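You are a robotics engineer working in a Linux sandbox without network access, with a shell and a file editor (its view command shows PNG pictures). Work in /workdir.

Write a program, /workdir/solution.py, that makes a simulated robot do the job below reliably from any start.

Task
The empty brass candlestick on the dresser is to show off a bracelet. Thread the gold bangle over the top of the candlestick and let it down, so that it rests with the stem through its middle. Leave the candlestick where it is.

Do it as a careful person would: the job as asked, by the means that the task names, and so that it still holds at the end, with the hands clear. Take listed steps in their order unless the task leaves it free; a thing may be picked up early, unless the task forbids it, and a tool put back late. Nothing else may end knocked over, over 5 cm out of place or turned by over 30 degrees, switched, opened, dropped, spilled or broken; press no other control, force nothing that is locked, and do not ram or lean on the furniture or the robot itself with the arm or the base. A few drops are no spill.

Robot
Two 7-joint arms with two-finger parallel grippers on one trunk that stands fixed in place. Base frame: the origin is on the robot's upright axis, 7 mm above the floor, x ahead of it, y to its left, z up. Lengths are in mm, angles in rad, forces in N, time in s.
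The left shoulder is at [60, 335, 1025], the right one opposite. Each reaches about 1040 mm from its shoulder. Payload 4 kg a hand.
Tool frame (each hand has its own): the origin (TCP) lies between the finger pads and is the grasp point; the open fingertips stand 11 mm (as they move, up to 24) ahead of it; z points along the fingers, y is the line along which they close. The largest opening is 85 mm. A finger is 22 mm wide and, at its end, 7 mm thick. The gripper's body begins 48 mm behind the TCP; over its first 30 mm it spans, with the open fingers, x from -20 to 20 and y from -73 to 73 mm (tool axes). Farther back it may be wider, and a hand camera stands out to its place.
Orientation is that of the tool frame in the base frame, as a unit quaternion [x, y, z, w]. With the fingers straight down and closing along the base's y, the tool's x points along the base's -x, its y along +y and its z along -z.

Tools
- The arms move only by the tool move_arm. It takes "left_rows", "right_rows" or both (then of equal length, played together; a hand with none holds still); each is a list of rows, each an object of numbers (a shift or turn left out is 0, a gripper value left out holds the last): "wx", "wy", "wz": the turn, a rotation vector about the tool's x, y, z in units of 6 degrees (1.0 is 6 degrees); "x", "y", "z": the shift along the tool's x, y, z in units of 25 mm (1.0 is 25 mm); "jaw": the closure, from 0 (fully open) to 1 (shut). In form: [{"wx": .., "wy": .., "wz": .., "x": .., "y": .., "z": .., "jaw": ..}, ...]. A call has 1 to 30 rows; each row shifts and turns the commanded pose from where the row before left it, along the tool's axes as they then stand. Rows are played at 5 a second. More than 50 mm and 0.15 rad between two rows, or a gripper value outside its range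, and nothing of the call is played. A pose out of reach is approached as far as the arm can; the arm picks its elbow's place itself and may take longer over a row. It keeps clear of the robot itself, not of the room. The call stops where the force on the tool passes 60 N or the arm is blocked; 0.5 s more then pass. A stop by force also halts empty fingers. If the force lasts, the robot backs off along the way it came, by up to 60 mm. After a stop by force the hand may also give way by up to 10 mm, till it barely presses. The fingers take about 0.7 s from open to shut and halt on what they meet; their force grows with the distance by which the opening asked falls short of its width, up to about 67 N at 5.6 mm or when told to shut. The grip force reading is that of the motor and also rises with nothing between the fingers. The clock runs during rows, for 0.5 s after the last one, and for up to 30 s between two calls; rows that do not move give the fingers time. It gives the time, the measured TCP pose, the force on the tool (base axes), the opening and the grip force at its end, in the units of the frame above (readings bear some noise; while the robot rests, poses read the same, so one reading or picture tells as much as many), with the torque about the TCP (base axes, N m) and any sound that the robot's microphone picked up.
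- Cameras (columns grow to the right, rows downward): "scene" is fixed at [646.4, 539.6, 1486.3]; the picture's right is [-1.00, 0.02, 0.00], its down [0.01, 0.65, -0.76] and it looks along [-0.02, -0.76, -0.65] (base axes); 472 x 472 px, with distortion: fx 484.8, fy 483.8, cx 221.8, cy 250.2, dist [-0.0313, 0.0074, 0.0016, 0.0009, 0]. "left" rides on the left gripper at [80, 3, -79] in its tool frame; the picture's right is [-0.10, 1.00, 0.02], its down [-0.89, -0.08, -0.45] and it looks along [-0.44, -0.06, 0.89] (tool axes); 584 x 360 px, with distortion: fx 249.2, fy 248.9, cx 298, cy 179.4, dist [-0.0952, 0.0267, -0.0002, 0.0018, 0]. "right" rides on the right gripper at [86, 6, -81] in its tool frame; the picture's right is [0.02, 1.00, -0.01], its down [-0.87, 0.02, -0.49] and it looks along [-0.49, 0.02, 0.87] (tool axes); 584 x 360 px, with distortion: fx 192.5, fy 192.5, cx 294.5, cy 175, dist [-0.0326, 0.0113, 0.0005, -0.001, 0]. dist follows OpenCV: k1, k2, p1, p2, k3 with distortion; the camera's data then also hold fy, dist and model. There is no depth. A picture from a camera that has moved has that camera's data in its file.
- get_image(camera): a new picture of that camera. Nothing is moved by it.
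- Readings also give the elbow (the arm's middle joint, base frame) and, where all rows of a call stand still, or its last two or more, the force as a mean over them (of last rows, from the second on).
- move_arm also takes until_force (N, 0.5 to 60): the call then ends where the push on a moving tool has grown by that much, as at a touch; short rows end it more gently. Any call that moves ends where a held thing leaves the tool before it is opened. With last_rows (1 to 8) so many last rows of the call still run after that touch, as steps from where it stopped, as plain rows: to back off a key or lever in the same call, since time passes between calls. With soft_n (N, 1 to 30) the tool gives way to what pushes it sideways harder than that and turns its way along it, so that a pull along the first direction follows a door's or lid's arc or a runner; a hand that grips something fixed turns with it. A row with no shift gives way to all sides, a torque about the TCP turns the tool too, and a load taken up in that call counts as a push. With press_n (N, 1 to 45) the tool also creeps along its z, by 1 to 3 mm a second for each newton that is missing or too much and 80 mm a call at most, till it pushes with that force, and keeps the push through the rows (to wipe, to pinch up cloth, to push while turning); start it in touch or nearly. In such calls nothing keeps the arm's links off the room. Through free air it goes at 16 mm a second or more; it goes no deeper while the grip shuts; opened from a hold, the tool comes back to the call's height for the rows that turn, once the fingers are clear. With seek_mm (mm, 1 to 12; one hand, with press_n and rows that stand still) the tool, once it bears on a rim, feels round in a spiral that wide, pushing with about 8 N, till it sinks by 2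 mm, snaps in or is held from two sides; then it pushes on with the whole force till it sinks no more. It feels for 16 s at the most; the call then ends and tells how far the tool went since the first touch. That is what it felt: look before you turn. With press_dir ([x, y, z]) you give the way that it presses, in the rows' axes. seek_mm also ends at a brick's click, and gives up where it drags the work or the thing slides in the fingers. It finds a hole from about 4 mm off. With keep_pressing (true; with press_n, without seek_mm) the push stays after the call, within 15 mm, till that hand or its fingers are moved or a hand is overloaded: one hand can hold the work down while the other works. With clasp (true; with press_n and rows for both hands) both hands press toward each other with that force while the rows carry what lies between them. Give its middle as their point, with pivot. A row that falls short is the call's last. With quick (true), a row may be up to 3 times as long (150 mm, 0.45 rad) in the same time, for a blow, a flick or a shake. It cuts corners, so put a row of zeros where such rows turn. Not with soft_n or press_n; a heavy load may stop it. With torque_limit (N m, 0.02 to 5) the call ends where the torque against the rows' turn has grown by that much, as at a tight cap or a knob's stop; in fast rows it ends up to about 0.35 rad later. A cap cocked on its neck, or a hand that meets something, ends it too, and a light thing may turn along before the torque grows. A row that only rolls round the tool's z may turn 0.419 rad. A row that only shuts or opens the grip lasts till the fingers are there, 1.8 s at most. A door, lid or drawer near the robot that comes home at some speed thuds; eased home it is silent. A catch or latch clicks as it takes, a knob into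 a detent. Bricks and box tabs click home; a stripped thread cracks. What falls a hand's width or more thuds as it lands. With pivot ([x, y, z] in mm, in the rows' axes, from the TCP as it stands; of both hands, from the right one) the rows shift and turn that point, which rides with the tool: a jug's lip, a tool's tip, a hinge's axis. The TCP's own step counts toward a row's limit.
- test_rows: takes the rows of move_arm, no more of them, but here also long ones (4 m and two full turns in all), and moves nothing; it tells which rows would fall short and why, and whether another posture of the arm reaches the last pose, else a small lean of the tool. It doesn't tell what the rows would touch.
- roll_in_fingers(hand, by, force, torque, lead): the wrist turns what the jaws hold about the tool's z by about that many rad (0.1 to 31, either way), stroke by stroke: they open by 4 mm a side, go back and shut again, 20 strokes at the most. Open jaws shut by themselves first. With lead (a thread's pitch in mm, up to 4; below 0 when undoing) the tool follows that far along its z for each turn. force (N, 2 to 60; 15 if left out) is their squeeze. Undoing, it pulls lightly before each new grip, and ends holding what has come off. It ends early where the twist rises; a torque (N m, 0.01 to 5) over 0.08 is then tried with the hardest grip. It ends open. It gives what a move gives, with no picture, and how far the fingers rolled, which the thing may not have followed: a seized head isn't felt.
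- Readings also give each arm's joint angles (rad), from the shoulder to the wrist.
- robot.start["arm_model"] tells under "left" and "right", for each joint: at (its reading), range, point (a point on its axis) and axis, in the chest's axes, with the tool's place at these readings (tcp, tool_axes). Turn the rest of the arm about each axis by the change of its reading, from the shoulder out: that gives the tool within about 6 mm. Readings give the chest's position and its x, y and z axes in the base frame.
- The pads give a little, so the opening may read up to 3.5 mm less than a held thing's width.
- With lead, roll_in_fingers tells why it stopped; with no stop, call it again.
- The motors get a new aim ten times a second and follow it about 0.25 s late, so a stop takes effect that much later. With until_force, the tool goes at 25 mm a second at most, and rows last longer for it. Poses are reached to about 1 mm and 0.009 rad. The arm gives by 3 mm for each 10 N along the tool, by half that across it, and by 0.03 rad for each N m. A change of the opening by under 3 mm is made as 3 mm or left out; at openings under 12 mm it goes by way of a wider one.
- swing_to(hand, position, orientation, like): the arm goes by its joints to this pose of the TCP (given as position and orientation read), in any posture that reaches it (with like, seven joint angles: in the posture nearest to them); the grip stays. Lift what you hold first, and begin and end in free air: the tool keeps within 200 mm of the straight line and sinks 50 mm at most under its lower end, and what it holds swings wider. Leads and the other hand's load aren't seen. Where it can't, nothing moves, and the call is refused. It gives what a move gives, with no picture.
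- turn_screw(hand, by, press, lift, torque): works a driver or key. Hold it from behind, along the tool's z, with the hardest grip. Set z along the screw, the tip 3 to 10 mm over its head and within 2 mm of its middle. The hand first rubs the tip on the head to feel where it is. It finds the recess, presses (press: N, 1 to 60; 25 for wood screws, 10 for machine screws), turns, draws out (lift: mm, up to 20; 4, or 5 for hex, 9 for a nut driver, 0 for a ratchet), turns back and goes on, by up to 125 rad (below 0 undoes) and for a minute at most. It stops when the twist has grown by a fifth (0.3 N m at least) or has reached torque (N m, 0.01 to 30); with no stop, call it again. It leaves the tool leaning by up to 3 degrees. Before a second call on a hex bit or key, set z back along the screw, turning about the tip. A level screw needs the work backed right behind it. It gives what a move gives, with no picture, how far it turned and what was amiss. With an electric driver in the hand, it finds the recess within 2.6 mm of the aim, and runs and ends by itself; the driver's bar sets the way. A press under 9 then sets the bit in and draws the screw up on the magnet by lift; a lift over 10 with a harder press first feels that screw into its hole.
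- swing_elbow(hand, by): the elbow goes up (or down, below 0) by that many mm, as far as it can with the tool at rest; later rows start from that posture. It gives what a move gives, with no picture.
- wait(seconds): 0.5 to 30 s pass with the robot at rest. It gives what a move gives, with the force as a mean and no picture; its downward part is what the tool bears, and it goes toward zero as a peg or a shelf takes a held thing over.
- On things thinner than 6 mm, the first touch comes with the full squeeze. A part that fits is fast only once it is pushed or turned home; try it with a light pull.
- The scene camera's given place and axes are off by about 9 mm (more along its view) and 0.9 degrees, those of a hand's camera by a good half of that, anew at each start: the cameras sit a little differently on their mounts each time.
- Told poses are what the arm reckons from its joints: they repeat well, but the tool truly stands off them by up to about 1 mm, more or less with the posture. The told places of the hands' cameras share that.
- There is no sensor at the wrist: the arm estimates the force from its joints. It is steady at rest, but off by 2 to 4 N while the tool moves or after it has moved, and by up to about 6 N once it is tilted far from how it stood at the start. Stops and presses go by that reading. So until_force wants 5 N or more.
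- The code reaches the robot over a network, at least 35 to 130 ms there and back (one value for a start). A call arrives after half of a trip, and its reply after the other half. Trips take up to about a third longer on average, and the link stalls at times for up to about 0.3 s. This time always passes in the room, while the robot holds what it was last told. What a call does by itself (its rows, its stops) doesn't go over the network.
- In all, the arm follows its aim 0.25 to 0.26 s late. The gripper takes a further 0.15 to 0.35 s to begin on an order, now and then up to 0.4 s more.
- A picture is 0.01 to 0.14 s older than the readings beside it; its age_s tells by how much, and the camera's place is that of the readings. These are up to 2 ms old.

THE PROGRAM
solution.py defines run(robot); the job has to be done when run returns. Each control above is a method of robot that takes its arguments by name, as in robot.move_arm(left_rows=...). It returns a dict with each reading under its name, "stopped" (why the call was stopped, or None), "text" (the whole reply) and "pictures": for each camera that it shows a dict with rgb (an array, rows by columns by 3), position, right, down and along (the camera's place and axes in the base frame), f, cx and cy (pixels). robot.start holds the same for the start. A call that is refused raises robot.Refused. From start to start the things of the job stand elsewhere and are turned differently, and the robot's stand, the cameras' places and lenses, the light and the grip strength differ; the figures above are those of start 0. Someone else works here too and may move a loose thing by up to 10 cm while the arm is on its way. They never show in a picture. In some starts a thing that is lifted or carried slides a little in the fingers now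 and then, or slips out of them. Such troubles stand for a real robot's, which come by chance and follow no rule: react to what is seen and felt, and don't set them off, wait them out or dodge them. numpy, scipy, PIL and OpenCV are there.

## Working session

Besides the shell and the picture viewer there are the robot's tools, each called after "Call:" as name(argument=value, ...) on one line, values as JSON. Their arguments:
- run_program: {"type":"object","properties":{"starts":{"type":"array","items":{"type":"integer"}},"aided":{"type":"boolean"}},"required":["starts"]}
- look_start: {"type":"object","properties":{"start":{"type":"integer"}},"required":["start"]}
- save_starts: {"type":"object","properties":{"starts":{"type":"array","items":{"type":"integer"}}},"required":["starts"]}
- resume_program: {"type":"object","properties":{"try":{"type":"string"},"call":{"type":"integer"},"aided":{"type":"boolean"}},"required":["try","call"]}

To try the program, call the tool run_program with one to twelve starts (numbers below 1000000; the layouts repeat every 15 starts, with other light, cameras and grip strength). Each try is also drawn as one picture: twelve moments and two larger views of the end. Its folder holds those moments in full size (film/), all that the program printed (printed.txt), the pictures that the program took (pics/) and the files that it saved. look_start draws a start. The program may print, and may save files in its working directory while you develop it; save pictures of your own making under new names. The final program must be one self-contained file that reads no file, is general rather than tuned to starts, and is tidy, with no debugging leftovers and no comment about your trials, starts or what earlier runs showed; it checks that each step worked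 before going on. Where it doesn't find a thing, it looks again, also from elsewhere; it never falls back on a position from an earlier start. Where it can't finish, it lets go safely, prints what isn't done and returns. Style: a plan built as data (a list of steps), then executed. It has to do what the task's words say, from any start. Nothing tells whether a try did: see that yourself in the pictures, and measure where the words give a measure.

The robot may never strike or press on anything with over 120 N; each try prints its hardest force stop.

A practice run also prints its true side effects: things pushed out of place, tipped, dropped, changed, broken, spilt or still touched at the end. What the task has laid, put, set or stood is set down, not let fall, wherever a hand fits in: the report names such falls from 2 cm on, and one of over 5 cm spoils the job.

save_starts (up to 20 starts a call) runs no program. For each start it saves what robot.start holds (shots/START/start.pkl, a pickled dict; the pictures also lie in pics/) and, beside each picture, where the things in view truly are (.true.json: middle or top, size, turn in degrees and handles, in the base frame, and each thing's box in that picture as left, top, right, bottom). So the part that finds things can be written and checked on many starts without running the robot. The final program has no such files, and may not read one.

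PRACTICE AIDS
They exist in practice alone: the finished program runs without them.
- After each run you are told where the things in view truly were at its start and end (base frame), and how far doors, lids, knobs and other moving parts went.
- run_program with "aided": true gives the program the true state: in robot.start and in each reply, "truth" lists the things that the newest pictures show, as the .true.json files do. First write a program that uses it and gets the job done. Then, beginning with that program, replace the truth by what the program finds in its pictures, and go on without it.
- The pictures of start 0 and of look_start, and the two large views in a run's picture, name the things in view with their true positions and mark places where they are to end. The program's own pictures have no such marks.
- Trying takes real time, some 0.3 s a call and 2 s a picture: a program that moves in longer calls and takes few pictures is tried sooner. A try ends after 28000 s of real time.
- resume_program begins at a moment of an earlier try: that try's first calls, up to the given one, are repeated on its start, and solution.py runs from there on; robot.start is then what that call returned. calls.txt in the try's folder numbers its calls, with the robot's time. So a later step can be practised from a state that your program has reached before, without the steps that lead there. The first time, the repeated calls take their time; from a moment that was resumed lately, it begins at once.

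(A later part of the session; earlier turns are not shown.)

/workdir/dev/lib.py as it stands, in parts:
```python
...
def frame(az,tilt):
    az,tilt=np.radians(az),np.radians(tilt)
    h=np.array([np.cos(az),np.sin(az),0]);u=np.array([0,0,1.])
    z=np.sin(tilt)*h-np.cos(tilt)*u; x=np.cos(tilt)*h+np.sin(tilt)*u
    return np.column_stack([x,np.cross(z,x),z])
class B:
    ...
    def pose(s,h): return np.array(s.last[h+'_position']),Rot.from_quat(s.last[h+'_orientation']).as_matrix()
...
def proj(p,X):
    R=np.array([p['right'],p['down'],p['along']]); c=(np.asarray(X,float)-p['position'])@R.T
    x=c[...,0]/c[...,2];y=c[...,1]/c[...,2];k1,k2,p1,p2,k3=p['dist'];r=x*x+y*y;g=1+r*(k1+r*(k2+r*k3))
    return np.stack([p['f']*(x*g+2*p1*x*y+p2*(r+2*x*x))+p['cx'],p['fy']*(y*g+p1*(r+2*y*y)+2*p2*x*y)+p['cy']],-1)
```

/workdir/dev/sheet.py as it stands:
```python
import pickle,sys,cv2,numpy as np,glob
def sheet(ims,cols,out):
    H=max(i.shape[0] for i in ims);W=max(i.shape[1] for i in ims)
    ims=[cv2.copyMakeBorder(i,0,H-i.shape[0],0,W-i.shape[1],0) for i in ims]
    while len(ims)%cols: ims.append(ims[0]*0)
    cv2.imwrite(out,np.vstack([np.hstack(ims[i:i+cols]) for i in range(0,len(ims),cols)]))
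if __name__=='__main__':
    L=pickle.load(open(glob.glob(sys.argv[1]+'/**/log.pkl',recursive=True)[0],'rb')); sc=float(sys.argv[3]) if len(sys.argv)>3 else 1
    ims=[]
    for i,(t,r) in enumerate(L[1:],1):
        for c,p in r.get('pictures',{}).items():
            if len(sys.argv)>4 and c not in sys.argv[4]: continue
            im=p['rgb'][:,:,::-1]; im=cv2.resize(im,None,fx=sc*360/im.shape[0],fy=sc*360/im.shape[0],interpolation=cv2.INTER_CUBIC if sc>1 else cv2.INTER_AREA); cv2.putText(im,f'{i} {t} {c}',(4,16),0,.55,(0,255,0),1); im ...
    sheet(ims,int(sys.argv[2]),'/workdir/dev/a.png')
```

View /workdir/dev/a.png

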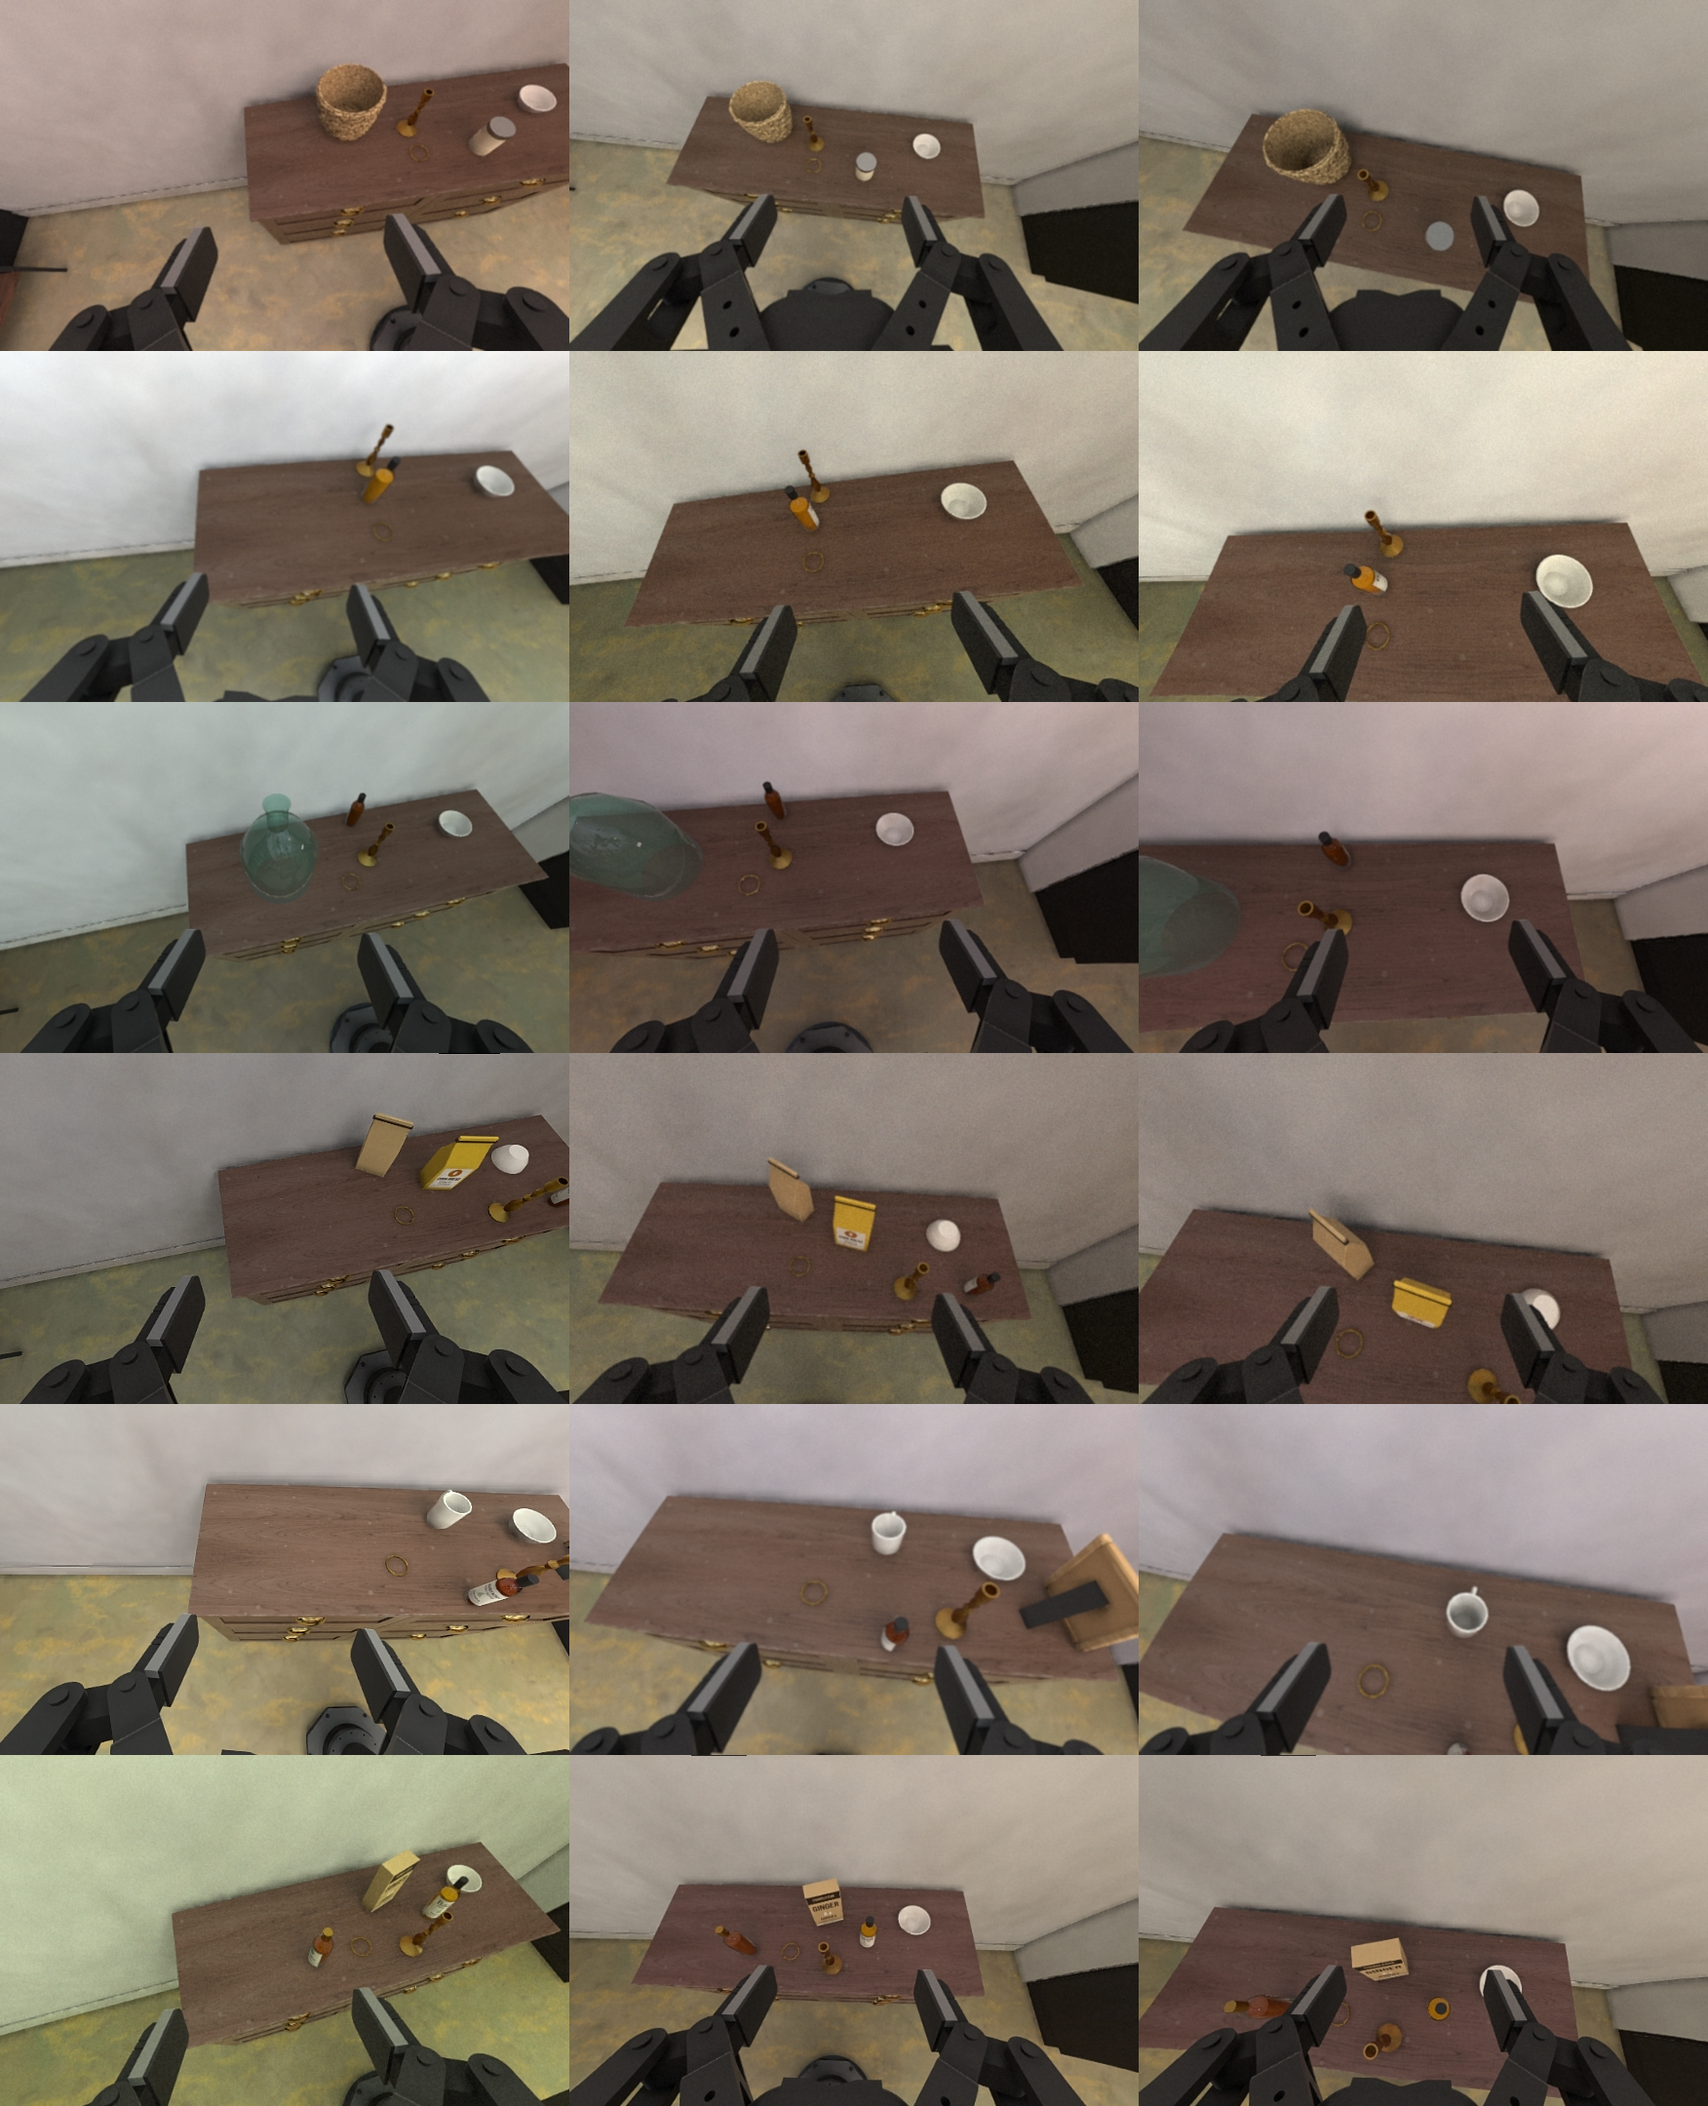

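```bash
cd /workdir/dev; cat > t.py <<'E'
from lib import *
from sheet import sheet
ims=[]
for s in (0,1,2,7,9,12):
    L=pickle.load(open(f'../runs/005_start{s}/log.pkl','rb'))
    for h in('left','right'):
        r=L[2][1]; p=L[3 if h=='left' else 4][1]['pictures'][h]
        R=Rot.from_quat(r[h+'_orientation']).as_matrix(); t=np.array(r[h+'_position'])
        S=4;yy,zz=np.meshgrid(np.arange(-70,70,1/S),np.arange(30,-45,-1/S))
        X=t+11*R[:,0]+zz[...,None]*R[:,2]+yy[...,None]*R[:,1]; uv=proj(p,X).astype('f4'); im=cv2.remap(p['rgb'][:,:,::-1],uv[...,0],uv[...,1],cv2.INTER_CUBIC)
        for sg in(1,-1):
            cv2.rectangle(im,(int((70+sg*42.6)*S),(30-11)*S),(int((70+sg*49.6)*S),int((30+26.5)*S)),(0,255,0),1)
        ims.append(im)
sheet(ims,3,'a.png')
E
python3 t.py
```

```text
(no output)
```

View /workdir/dev/a.png

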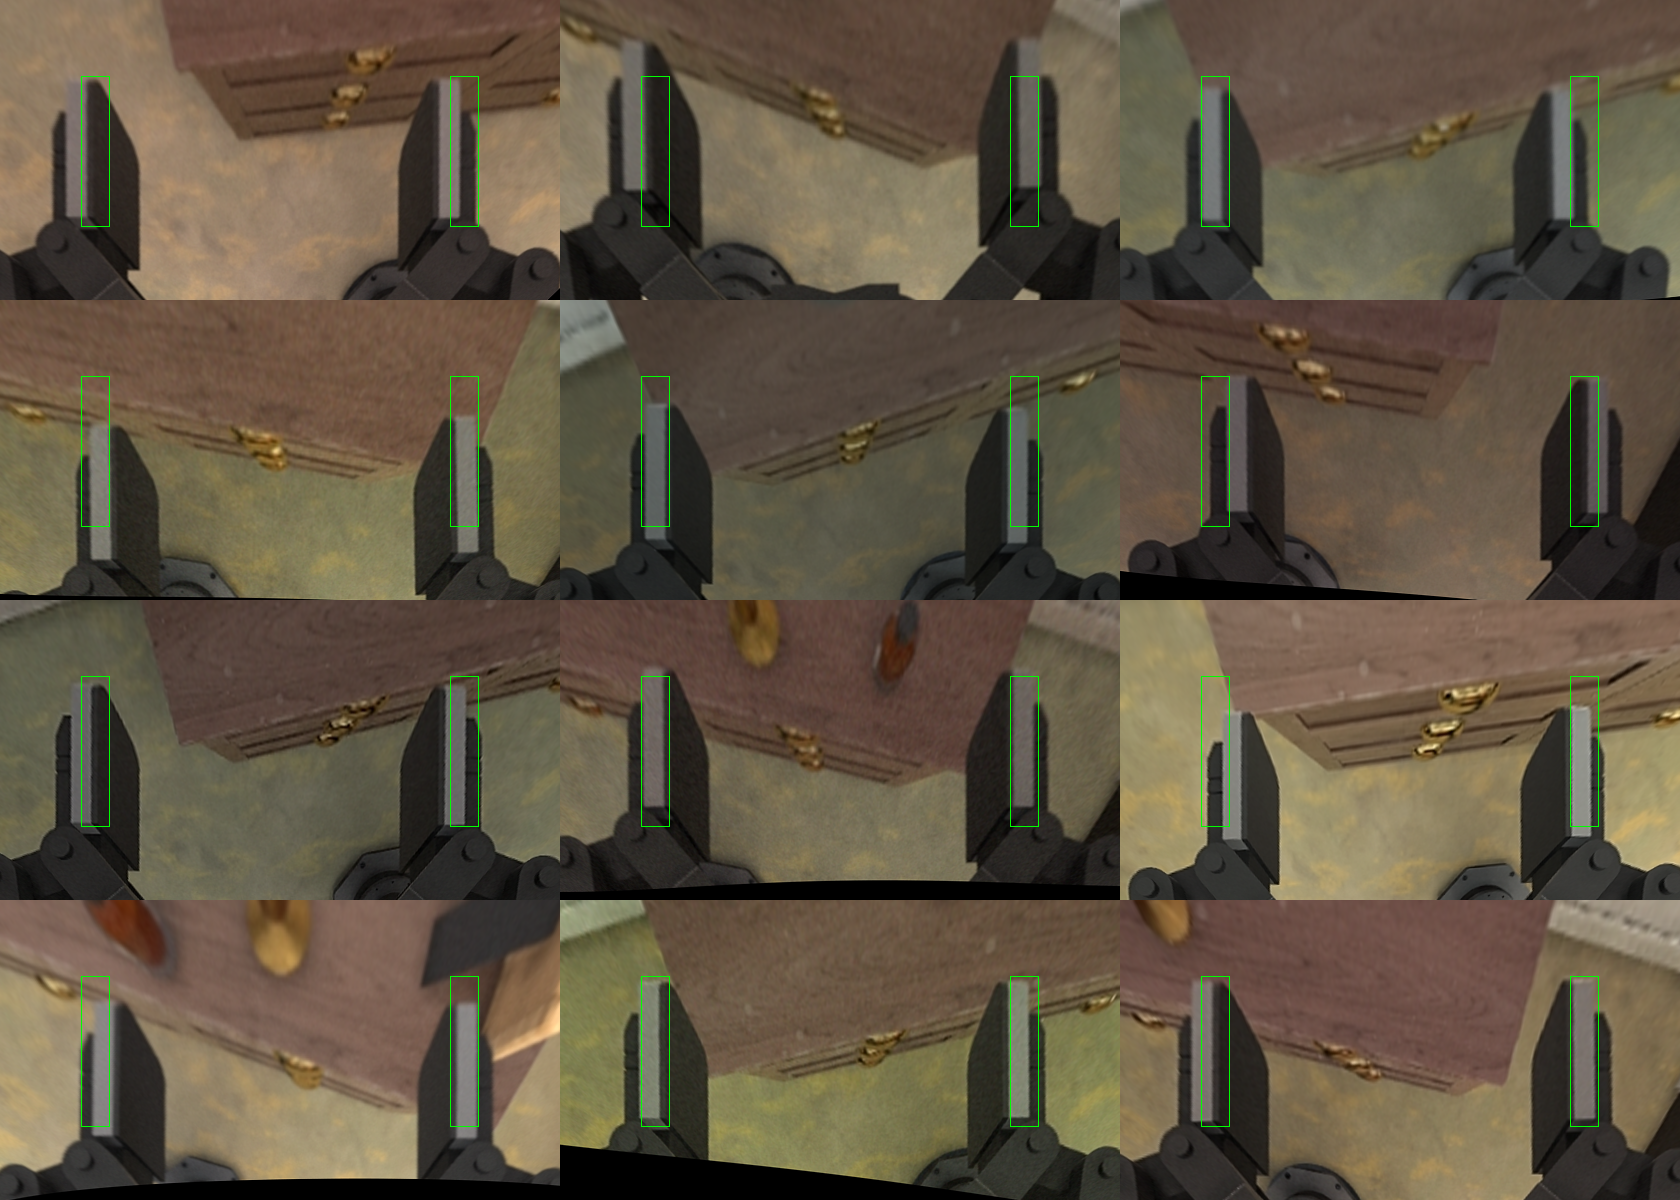

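```bash
cd /workdir/dev; cat > p1.py <<'E'
import cv2
import numpy as np
from scipy.optimize import minimize
from scipy.spatial.transform import Rotation

UP = np.array([0.0, 0.0, 1.0])

def polish(score, start, steps):
    """Climbs from `start` to the nearest maximum of `score`."""
    start, steps = np.asarray(start, float), np.asarray(steps, float)
    simplex = np.vstack([np.zeros(len(start)), np.eye(len(start))])
    best = minimize(lambda u: -score(start + u * steps), simplex[0], method="Nelder-Mead",
                    options=dict(initial_simplex=simplex, xatol=0.03, fatol=1e-3, maxfev=400))
    return start + best.x * steps, -best.fun

class View:
    """An undistorted picture with its camera's pose."""
    def __init__(self, picture, shift=0.0):
        self.f = picture["f"]
        lens = np.array([[self.f, 0, picture["cx"]], [0, picture.get("fy", self.f), picture["cy"]], [0, 0, 1]])
        rgb = np.ascontiguousarray(picture["rgb"])
        maps = cv2.initUndistortRectifyMap(lens, np.asarray(picture.get("dist", np.zeros(5)), float), None, lens,
                                           rgb.shape[1::-1], cv2.CV_32FC1)
        self.rgb = cv2.remap(rgb, *maps, cv2.INTER_CUBIC, borderMode=cv2.BORDER_REPLICATE).astype(np.float32)
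        self.place = np.asarray(picture["position"], float) + shift
        self.matrix = lens @ np.array([picture["right"], picture["down"], picture["along"]])
        soft = cv2.GaussianBlur(self.rgb, (0, 0), 0.7)
        self.light = np.log(soft.mean(2) + 8)
        self.gold = np.log((soft[..., 1] + 12) / (soft[..., 2] + 12))

    def pixels(self, points):
        h = (points - self.place) @ self.matrix.T
        return np.where(h[..., 2:] > 1, h[..., :2] / np.maximum(h[..., 2:], 1), -99.0)

    def sample(self, image, points):
        """The image's values at 3-D points; NaN outside the picture."""
        uv = self.pixels(points)
        return map_coordinates(image, [uv[..., 1], uv[..., 0]], order=1, cval=np.nan)
from scipy.ndimage import map_coordinates

def pad_edges(opening, G):
    """Pairs of points (light side, dark side) along the visible edges of the open pads, in the tool frame."""
    inner,outer,rear,tip,low=G
    face = opening / 2
    edges = [((11, face + inner, rear+2), (11, face + inner, tip-3), (0, 1.2, 0)),
             ((11, face + outer, rear+2), (11, face + outer, tip-11), (0, -1.2, 0)),
             ((11, face + inner+1, rear), (11, face + outer-1, rear), (0, 0, 1.3)),
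             ((-8, face, tip), (8, face, tip), (0, 0, 2.2)),
             ((low, face, rear+6), (low, face, tip-3), (0, -1.2, 0))]
    on = np.array([np.linspace(a, b, 8) for a, b, _ in edges])
    across = np.array([c for _, _, c in edges])[:, None]
    pairs = np.array([on + across, on - across])
    return np.concatenate([pairs, pairs * [1, -1, 1]], axis=1)

def camera_shift(view, tcp, axes, opening, G, x0=None):
    pairs = pad_edges(opening,G)
    def score(shift):
        points = tcp + (pairs - np.asarray(shift)[..., None, None, None, :]) @ axes.T
        values = view.sample(view.light, points)
        return np.nan_to_num(np.tanh((values[..., 0, :, :] - values[..., 1, :, :]) / 0.8)).mean((-1, -2))
    if x0 is None:
        grid = np.mgrid[-12:12.1:1.5, -12:12.1:1.5, -15:15.1:1.5].reshape(3, -1).T
        x0=grid[np.argmax(score(grid))]
    return polish(score, x0, [0.7] * 3)
E
cat > t.py <<'E'
from p1 import *
import pickle,glob,time
np.set_printoptions(precision=2,suppress=True,linewidth=200)
D=[]
for d in sorted(glob.glob('../runs/00[45]_*')):
    L=pickle.load(open(d+'/log.pkl','rb'))
    for h in('left','right'):
        vs=[]
        for t,r in L:
            if 'clock' in r: last=r
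            if t=='sv' and h in r['pictures']:
                vs.append((View(r['pictures'][h]),np.array(last[h+'_position']),Rotation.from_quat(last[h+'_orientation']).as_matrix(),last[h+'_grip_width']))
        D.append(vs)
G=[1,6,-25.5,10,-11]
t=time.time()
X=np.array([[camera_shift(*v,G)[0] for v in vs] for vs in D]); print(time.time()-t)
def tot(g): 
    G=[g[0],g[1],g[2],10,g[3]]; return np.mean([camera_shift(*vs[0],G,x[0])[1] for vs,x in zip(D,X)])
g,s=polish(tot,[1,6,-25.5,-11],[.5]*4); print(g,s)
G=[g[0],g[1],g[2],10,g[3]]
R=[[camera_shift(*v,G) for v in vs] for vs in D]
X=np.array([[a[0] for a in r] for r in R])
for x,r in zip(X,R): print(x.mean(0),x.std(0),np.array([a[1] for a in r]))
print(X.mean((0,1)),X.mean(1).std(0))
E
time python3 t.py
```

```text
9.459996223449707
[  1.55   7.17 -26.39  -9.78] 0.7710083012397473
[ 4.87  1.81 -5.81] [0.05 0.15 0.3 ] [0.82 0.83 0.81 0.8 ]
[-2.44 -3.8   2.02] [0.05 0.13 0.16] [0.8  0.82 0.8  0.78]
[ 0.79  4.43 -2.67] [0.05 0.16 0.23] [0.79 0.79 0.74 0.78]
[-3.45  1.7  -6.11] [0.34 0.15 0.25] [0.76 0.75 0.72 0.69]
[ 5.04  3.77 -5.43] [0.14 0.29 0.47] [0.71 0.73 0.71 0.71]
[ 2.28 -0.68  6.15] [0.35 0.36 0.34] [0.75 0.76 0.75 0.75]
[ 1.96  1.65 -3.51] [0.27 0.41 0.33] [0.75 0.78 0.74 0.77]
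[-1.    1.68 -0.64] [0.38 0.63 0.12] [0.81 0.78 0.8  0.79]
[ 0.9   1.72 -3.66] [0.18 0.17 0.35] [0.77 0.79 0.78 0.8 ]
[-0.49  1.46  1.5 ] [0.12 0.04 0.18] [0.82 0.79 0.78 0.76]
[2.87 1.2  1.81] [0.12 0.22 0.18] [0.76 0.78 0.78 0.78]
[ 3.27 -4.41 -5.53] [0.09 0.26 0.26] [0.76 0.76 0.76 0.78]
[-4.19 -7.62  3.71] [0.31 0.15 0.12] [0.77 0.76 0.78 0.79]
[ 3.15 -2.83 -3.21] [0.21 0.46 0.41] [0.76 0.75 0.74 0.75]
[ 4.93 -1.88 -2.56] [0.17 0.08 0.14] [0.76 0.78 0.76 0.76]
[-2.54 -5.62 -1.77] [0.15 0.16 0.07] [0.76 0.75 0.75 0.77]
[ 4.04 -5.56 -5.13] [0.06 0.04 0.23] [0.75 0.75 0.72 0.73]
[ 0.04  0.82 -5.79] [0.24 0.45 0.29] [0.74 0.75 0.74 0.78]
[-3.48 -2.29  2.06] [0.18 0.2  0.31] [0.75 0.78 0.73 0.74]
[  9.12  -0.11 -16.7 ] [0.41 0.47 0.42] [0.73 0.72 0.71 0.75]
[ 0.91  3.23 -0.86] [0.16 0.27 0.14] [0.79 0.79 0.76 0.81]
[ 1.53  0.12 -5.99] [0.5  0.4  0.55] [0.79 0.78 0.73 0.75]
[-5.65  1.64  8.67] [0.17 0.12 0.7 ] [0.77 0.78 0.78 0.78]
[ 6.66 -4.29 -6.34] [0.18 0.33 0.49] [0.78 0.77 0.75 0.79]
[ 5.24 -2.17 -0.89] [0.06 0.22 0.15] [0.8  0.8  0.78 0.81]
[ 2.82 -1.41  0.71] [0.23 0.57 0.35] [0.79 0.78 0.76 0.67]
[ 1.43 -0.67 -2.15] [3.56 3.11 4.89]
real	0m29.354s
user	0m27.246s
sys	0m2.307s
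```

```bash
cd /workdir/dev; cat >> p1.py <<'E'

PADG=[1.55,7.17,-26.4,10,-9.8]
TUBE = 0.2   # the bangle's thickness per unit of its mid-line radius
ACROSS = np.array([-1.3, -0.9, -0.5, -0.17, 0.17, 0.5, 0.9, 1.3])
ANGLES = np.linspace(0, 2 * np.pi, 48, endpoint=False)
CIRCLE = np.column_stack([np.cos(ANGLES), np.sin(ANGLES), 0 * ANGLES])

def ring_ridge(view, centre, radius, circle=CIRCLE):
    """How much more golden than its two sides a circle is, at points all round it."""
    width = np.hypot(TUBE * radius, 2.2 * np.linalg.norm(centre - view.place) / view.f)
    g = view.sample(view.gold, centre + (radius + width * ACROSS)[:, None, None] * circle)
    crest = (g[3] + g[4]) / 2
    return crest - (g[0] + g[1] + 0.5*g[2]) / 2.5, crest - (0.5*g[5] + g[6] + g[7]) / 2.5

def ring_score(views, centre, radius, circle=CIRCLE):
    total = 0.0
    for view in views:
        a, b = ring_ridge(view, centre, radius, circle)
        total += np.nan_to_num(np.tanh(np.sqrt(np.maximum(a,0)*np.maximum(b,0))/0.4)).mean()
    return total / len(views)
E
cat > data.py <<'E'
from p1 import *
import pickle,glob,time
np.set_printoptions(precision=2,suppress=True,linewidth=200)
def load(d,calib=True):
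    L=pickle.load(open(d+'/log.pkl','rb')); out=[]; sh={}; T={}
    for t,r in L:
        if 'clock' in r: last=r
        for x in r.get('truth',[]): T[x['name']]=x
        for h,p in r['pictures'].items():
            if h=='scene' or t=='start': continue
            tcp,R,w=np.array(last[h+'_position']),Rotation.from_quat(last[h+'_orientation']).as_matrix(),last[h+'_grip_width']
            if h not in sh: sh[h]=camera_shift(View(p),tcp,R,w,PADG)[0]
            v=View(p,R@sh[h] if calib else 0); v.tag=t; v.h=h; v.tcp=tcp; v.R=R; v.w=w; v.T=dict(T); v.sh=sh[h]; out.append(v)
    return out
E
cat > t.py <<'E'
from data import *
from scipy.optimize import least_squares
E=[]
for d in sorted(glob.glob('../runs/00[45]_*')):
    V=load(d); h=V[-1].h; G=V[0].T['bangle bracelet']; c=np.array(G['centre']); c[2]=(c[2]+np.mean(G['foot_top_z'])*2)/3
    vs=[v for v in V if v.h==h and v.tag in('sv','high','mid','low','touch')]; obs=[]
    for v in vs:
        k=np.linalg.norm(c-v.place)/200
        x,s=polish(lambda x:ring_score([v],np.r_[x[:2],c[2]],x[2]),[c[0],c[1],G['size'][0]*.455],[k,k,1])
        if s>0.12 and abs(x[2]/G['size'][0]-.455)<.03: obs.append((v,x,k))
    def res(p):
        o=[]
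        for v,x,k in obs:
            pts=np.r_[x[:2],c[2]]+x[2]*CIRCLE[::6]; ray=Rotation.from_rotvec(v.R@p[3:6]).apply(pts-v.place); pl=v.place+v.R@p[:3]
            P=pl+ray*((c[2]-pl[2])/ray[:,2])[:,None]; o+=list((np.linalg.norm(P-c,axis=1)-p[6])/k/.5)
        return np.r_[o,p[3:6]/.006]
    f=least_squares(res,[0,0,0,0,0,0,30],loss='soft_l1'); p=f.x; v=vs[-1]
    e=p[:3]+np.cross(p[3:6],v.R.T@(c-v.place)); E.append(e)
    print(d[-7:],v.sh,'resid',e,np.degrees(p[3:6]),round(p[6]/G['size'][0],3),round(f.fun.std(),2),len(obs),'touch err',obs[-1][1]-np.r_[c[:2],p[6]])
print(np.mean(E,0),np.std(E,0))
E
time python3 t.py
```

```text
start10 [-2.4  -4.    2.11] resid [0.35 0.12 0.24] [ 0.09 -0.41 -0.15] 0.459 0.62 8 touch err [-0.28  0.09  0.07]
_start0 [-3.61  1.84 -6.26] resid [-0.12 -0.12  0.81] [-0.71 -0.57 -0.39] 0.457 0.4 8 touch err [-0.39 -0.15  0.12]
_start1 [ 2.   -0.46  6.44] resid [ 1.5  -0.41 -1.54] [-0.93  0.19  0.36] 0.456 0.67 8 touch err [ 0.25 -0.23 -0.65]
start12 [ 1.5   1.79 -3.44] resid [0.93 0.78 0.48] [-0.41 -0.18 -0.07] 0.459 0.67 8 touch err [-0.73  0.91 -0.11]
start13 [-0.67  1.55  1.62] resid [ 0.97 -0.12 -1.38] [-0.29 -0.09 -0.56] 0.463 0.52 7 touch err [ 0.28  0.23 -0.52]
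_start2 [2.68 1.07 1.84] resid [ 0.25 -0.59 -0.49] [ 0.13 -0.34 -0.5 ] 0.462 0.49 7 touch err [ 0.31 -0.61 -0.16]
_start3 [ 3.14 -2.34 -2.94] resid [ 1.2  -0.17 -0.24] [ 0.03  0.14 -0.13] 0.464 0.54 8 touch err [-0.41 -0.09 -0.19]
_start4 [-2.37 -5.59 -1.76] resid [-0.38  1.34 -0.31] [-0.39 -0.48  0.38] 0.462 0.54 7 touch err [0.01 1.32 0.11]
_start5 [ 0.27  1.15 -5.74] resid [-1.23 -0.54  1.32] [-0.48  0.01  0.22] 0.454 0.67 8 touch err [ 0.05 -0.72  0.41]
_start6 [  9.5    0.21 -17.01] resid [-1.22  1.07  0.41] [-0.02 -0.95 -0.22] 0.463 0.47 7 touch err [0.23 1.38 0.36]
_start7 [ 1.34  0.58 -5.82] resid [ 0.58 -0.23 -0.71] [-0.33 -0.47 -0.37] 0.463 0.36 8 touch err [ 0.1  -0.1  -0.24]
_start8 [ 6.53 -3.85 -6.08] resid [ 1.61  0.65 -1.57] [-0.76 -0.01 -0.28] 0.457 0.61 8 touch err [-0.32  0.78 -0.69]
_start9 [ 2.55 -1.04  1.1 ] resid [-0.17 -0.54 -0.4 ] [0.41 0.33 0.18] 0.462 0.35 8 touch err [ 0.53 -0.55 -0.07]
[ 0.33  0.1  -0.26] [0.89 0.62 0.87]
real	0m6.062s
user	0m6.269s
sys	0m0.617s
```

```bash
cd /workdir/dev; cat > t.py <<'E'
from data import *
from sheet import sheet
ims=[]
for d,tag in(('004_start10','high'),('005_start6','high'),('005_start5','high'),('005_start0','high'),('005_start2','high'),('004_start10','mid'),('005_start6','mid'),('005_start6','out')):
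    v=[v for v in load('../runs/'+d) if v.tag==tag][0]; C=v.T['candlestick']; H=C['size'][2]; c=np.r_[C['centre'][:2],C['foot_top_z'][0]]
    u=np.cross(c-v.place,UP); u/=np.linalg.norm(u)
    aa,hh=np.meshgrid(np.arange(-.25,.25,1/800),np.arange(1.1,-.2,-1/800))
    uv=v.pixels(c+H*(aa[...,None]*u+hh[...,None]*UP)).astype('f4'); im=cv2.remap(v.rgb[...,::-1].astype('u1'),uv[...,0],uv[...,1],cv2.INTER_CUBIC)
    for k in range(0,11): y=int((1.1-k/10)*800); cv2.line(im,(0,y),(400,y),(0,255,0),1); cv2.putText(im,str(k/10),(0,y),0,.5,(0,0,255))
    for k in range(-4,5): cv2.line(im,(200+k*40,0),(200+k*40,2000),(0,255,0),1)
    ims.append(im)
sheet([ims[i] for i in (1,3,5,6,7)],5,'a.png')
E
python3 t.py
```

```text
(no output)
```

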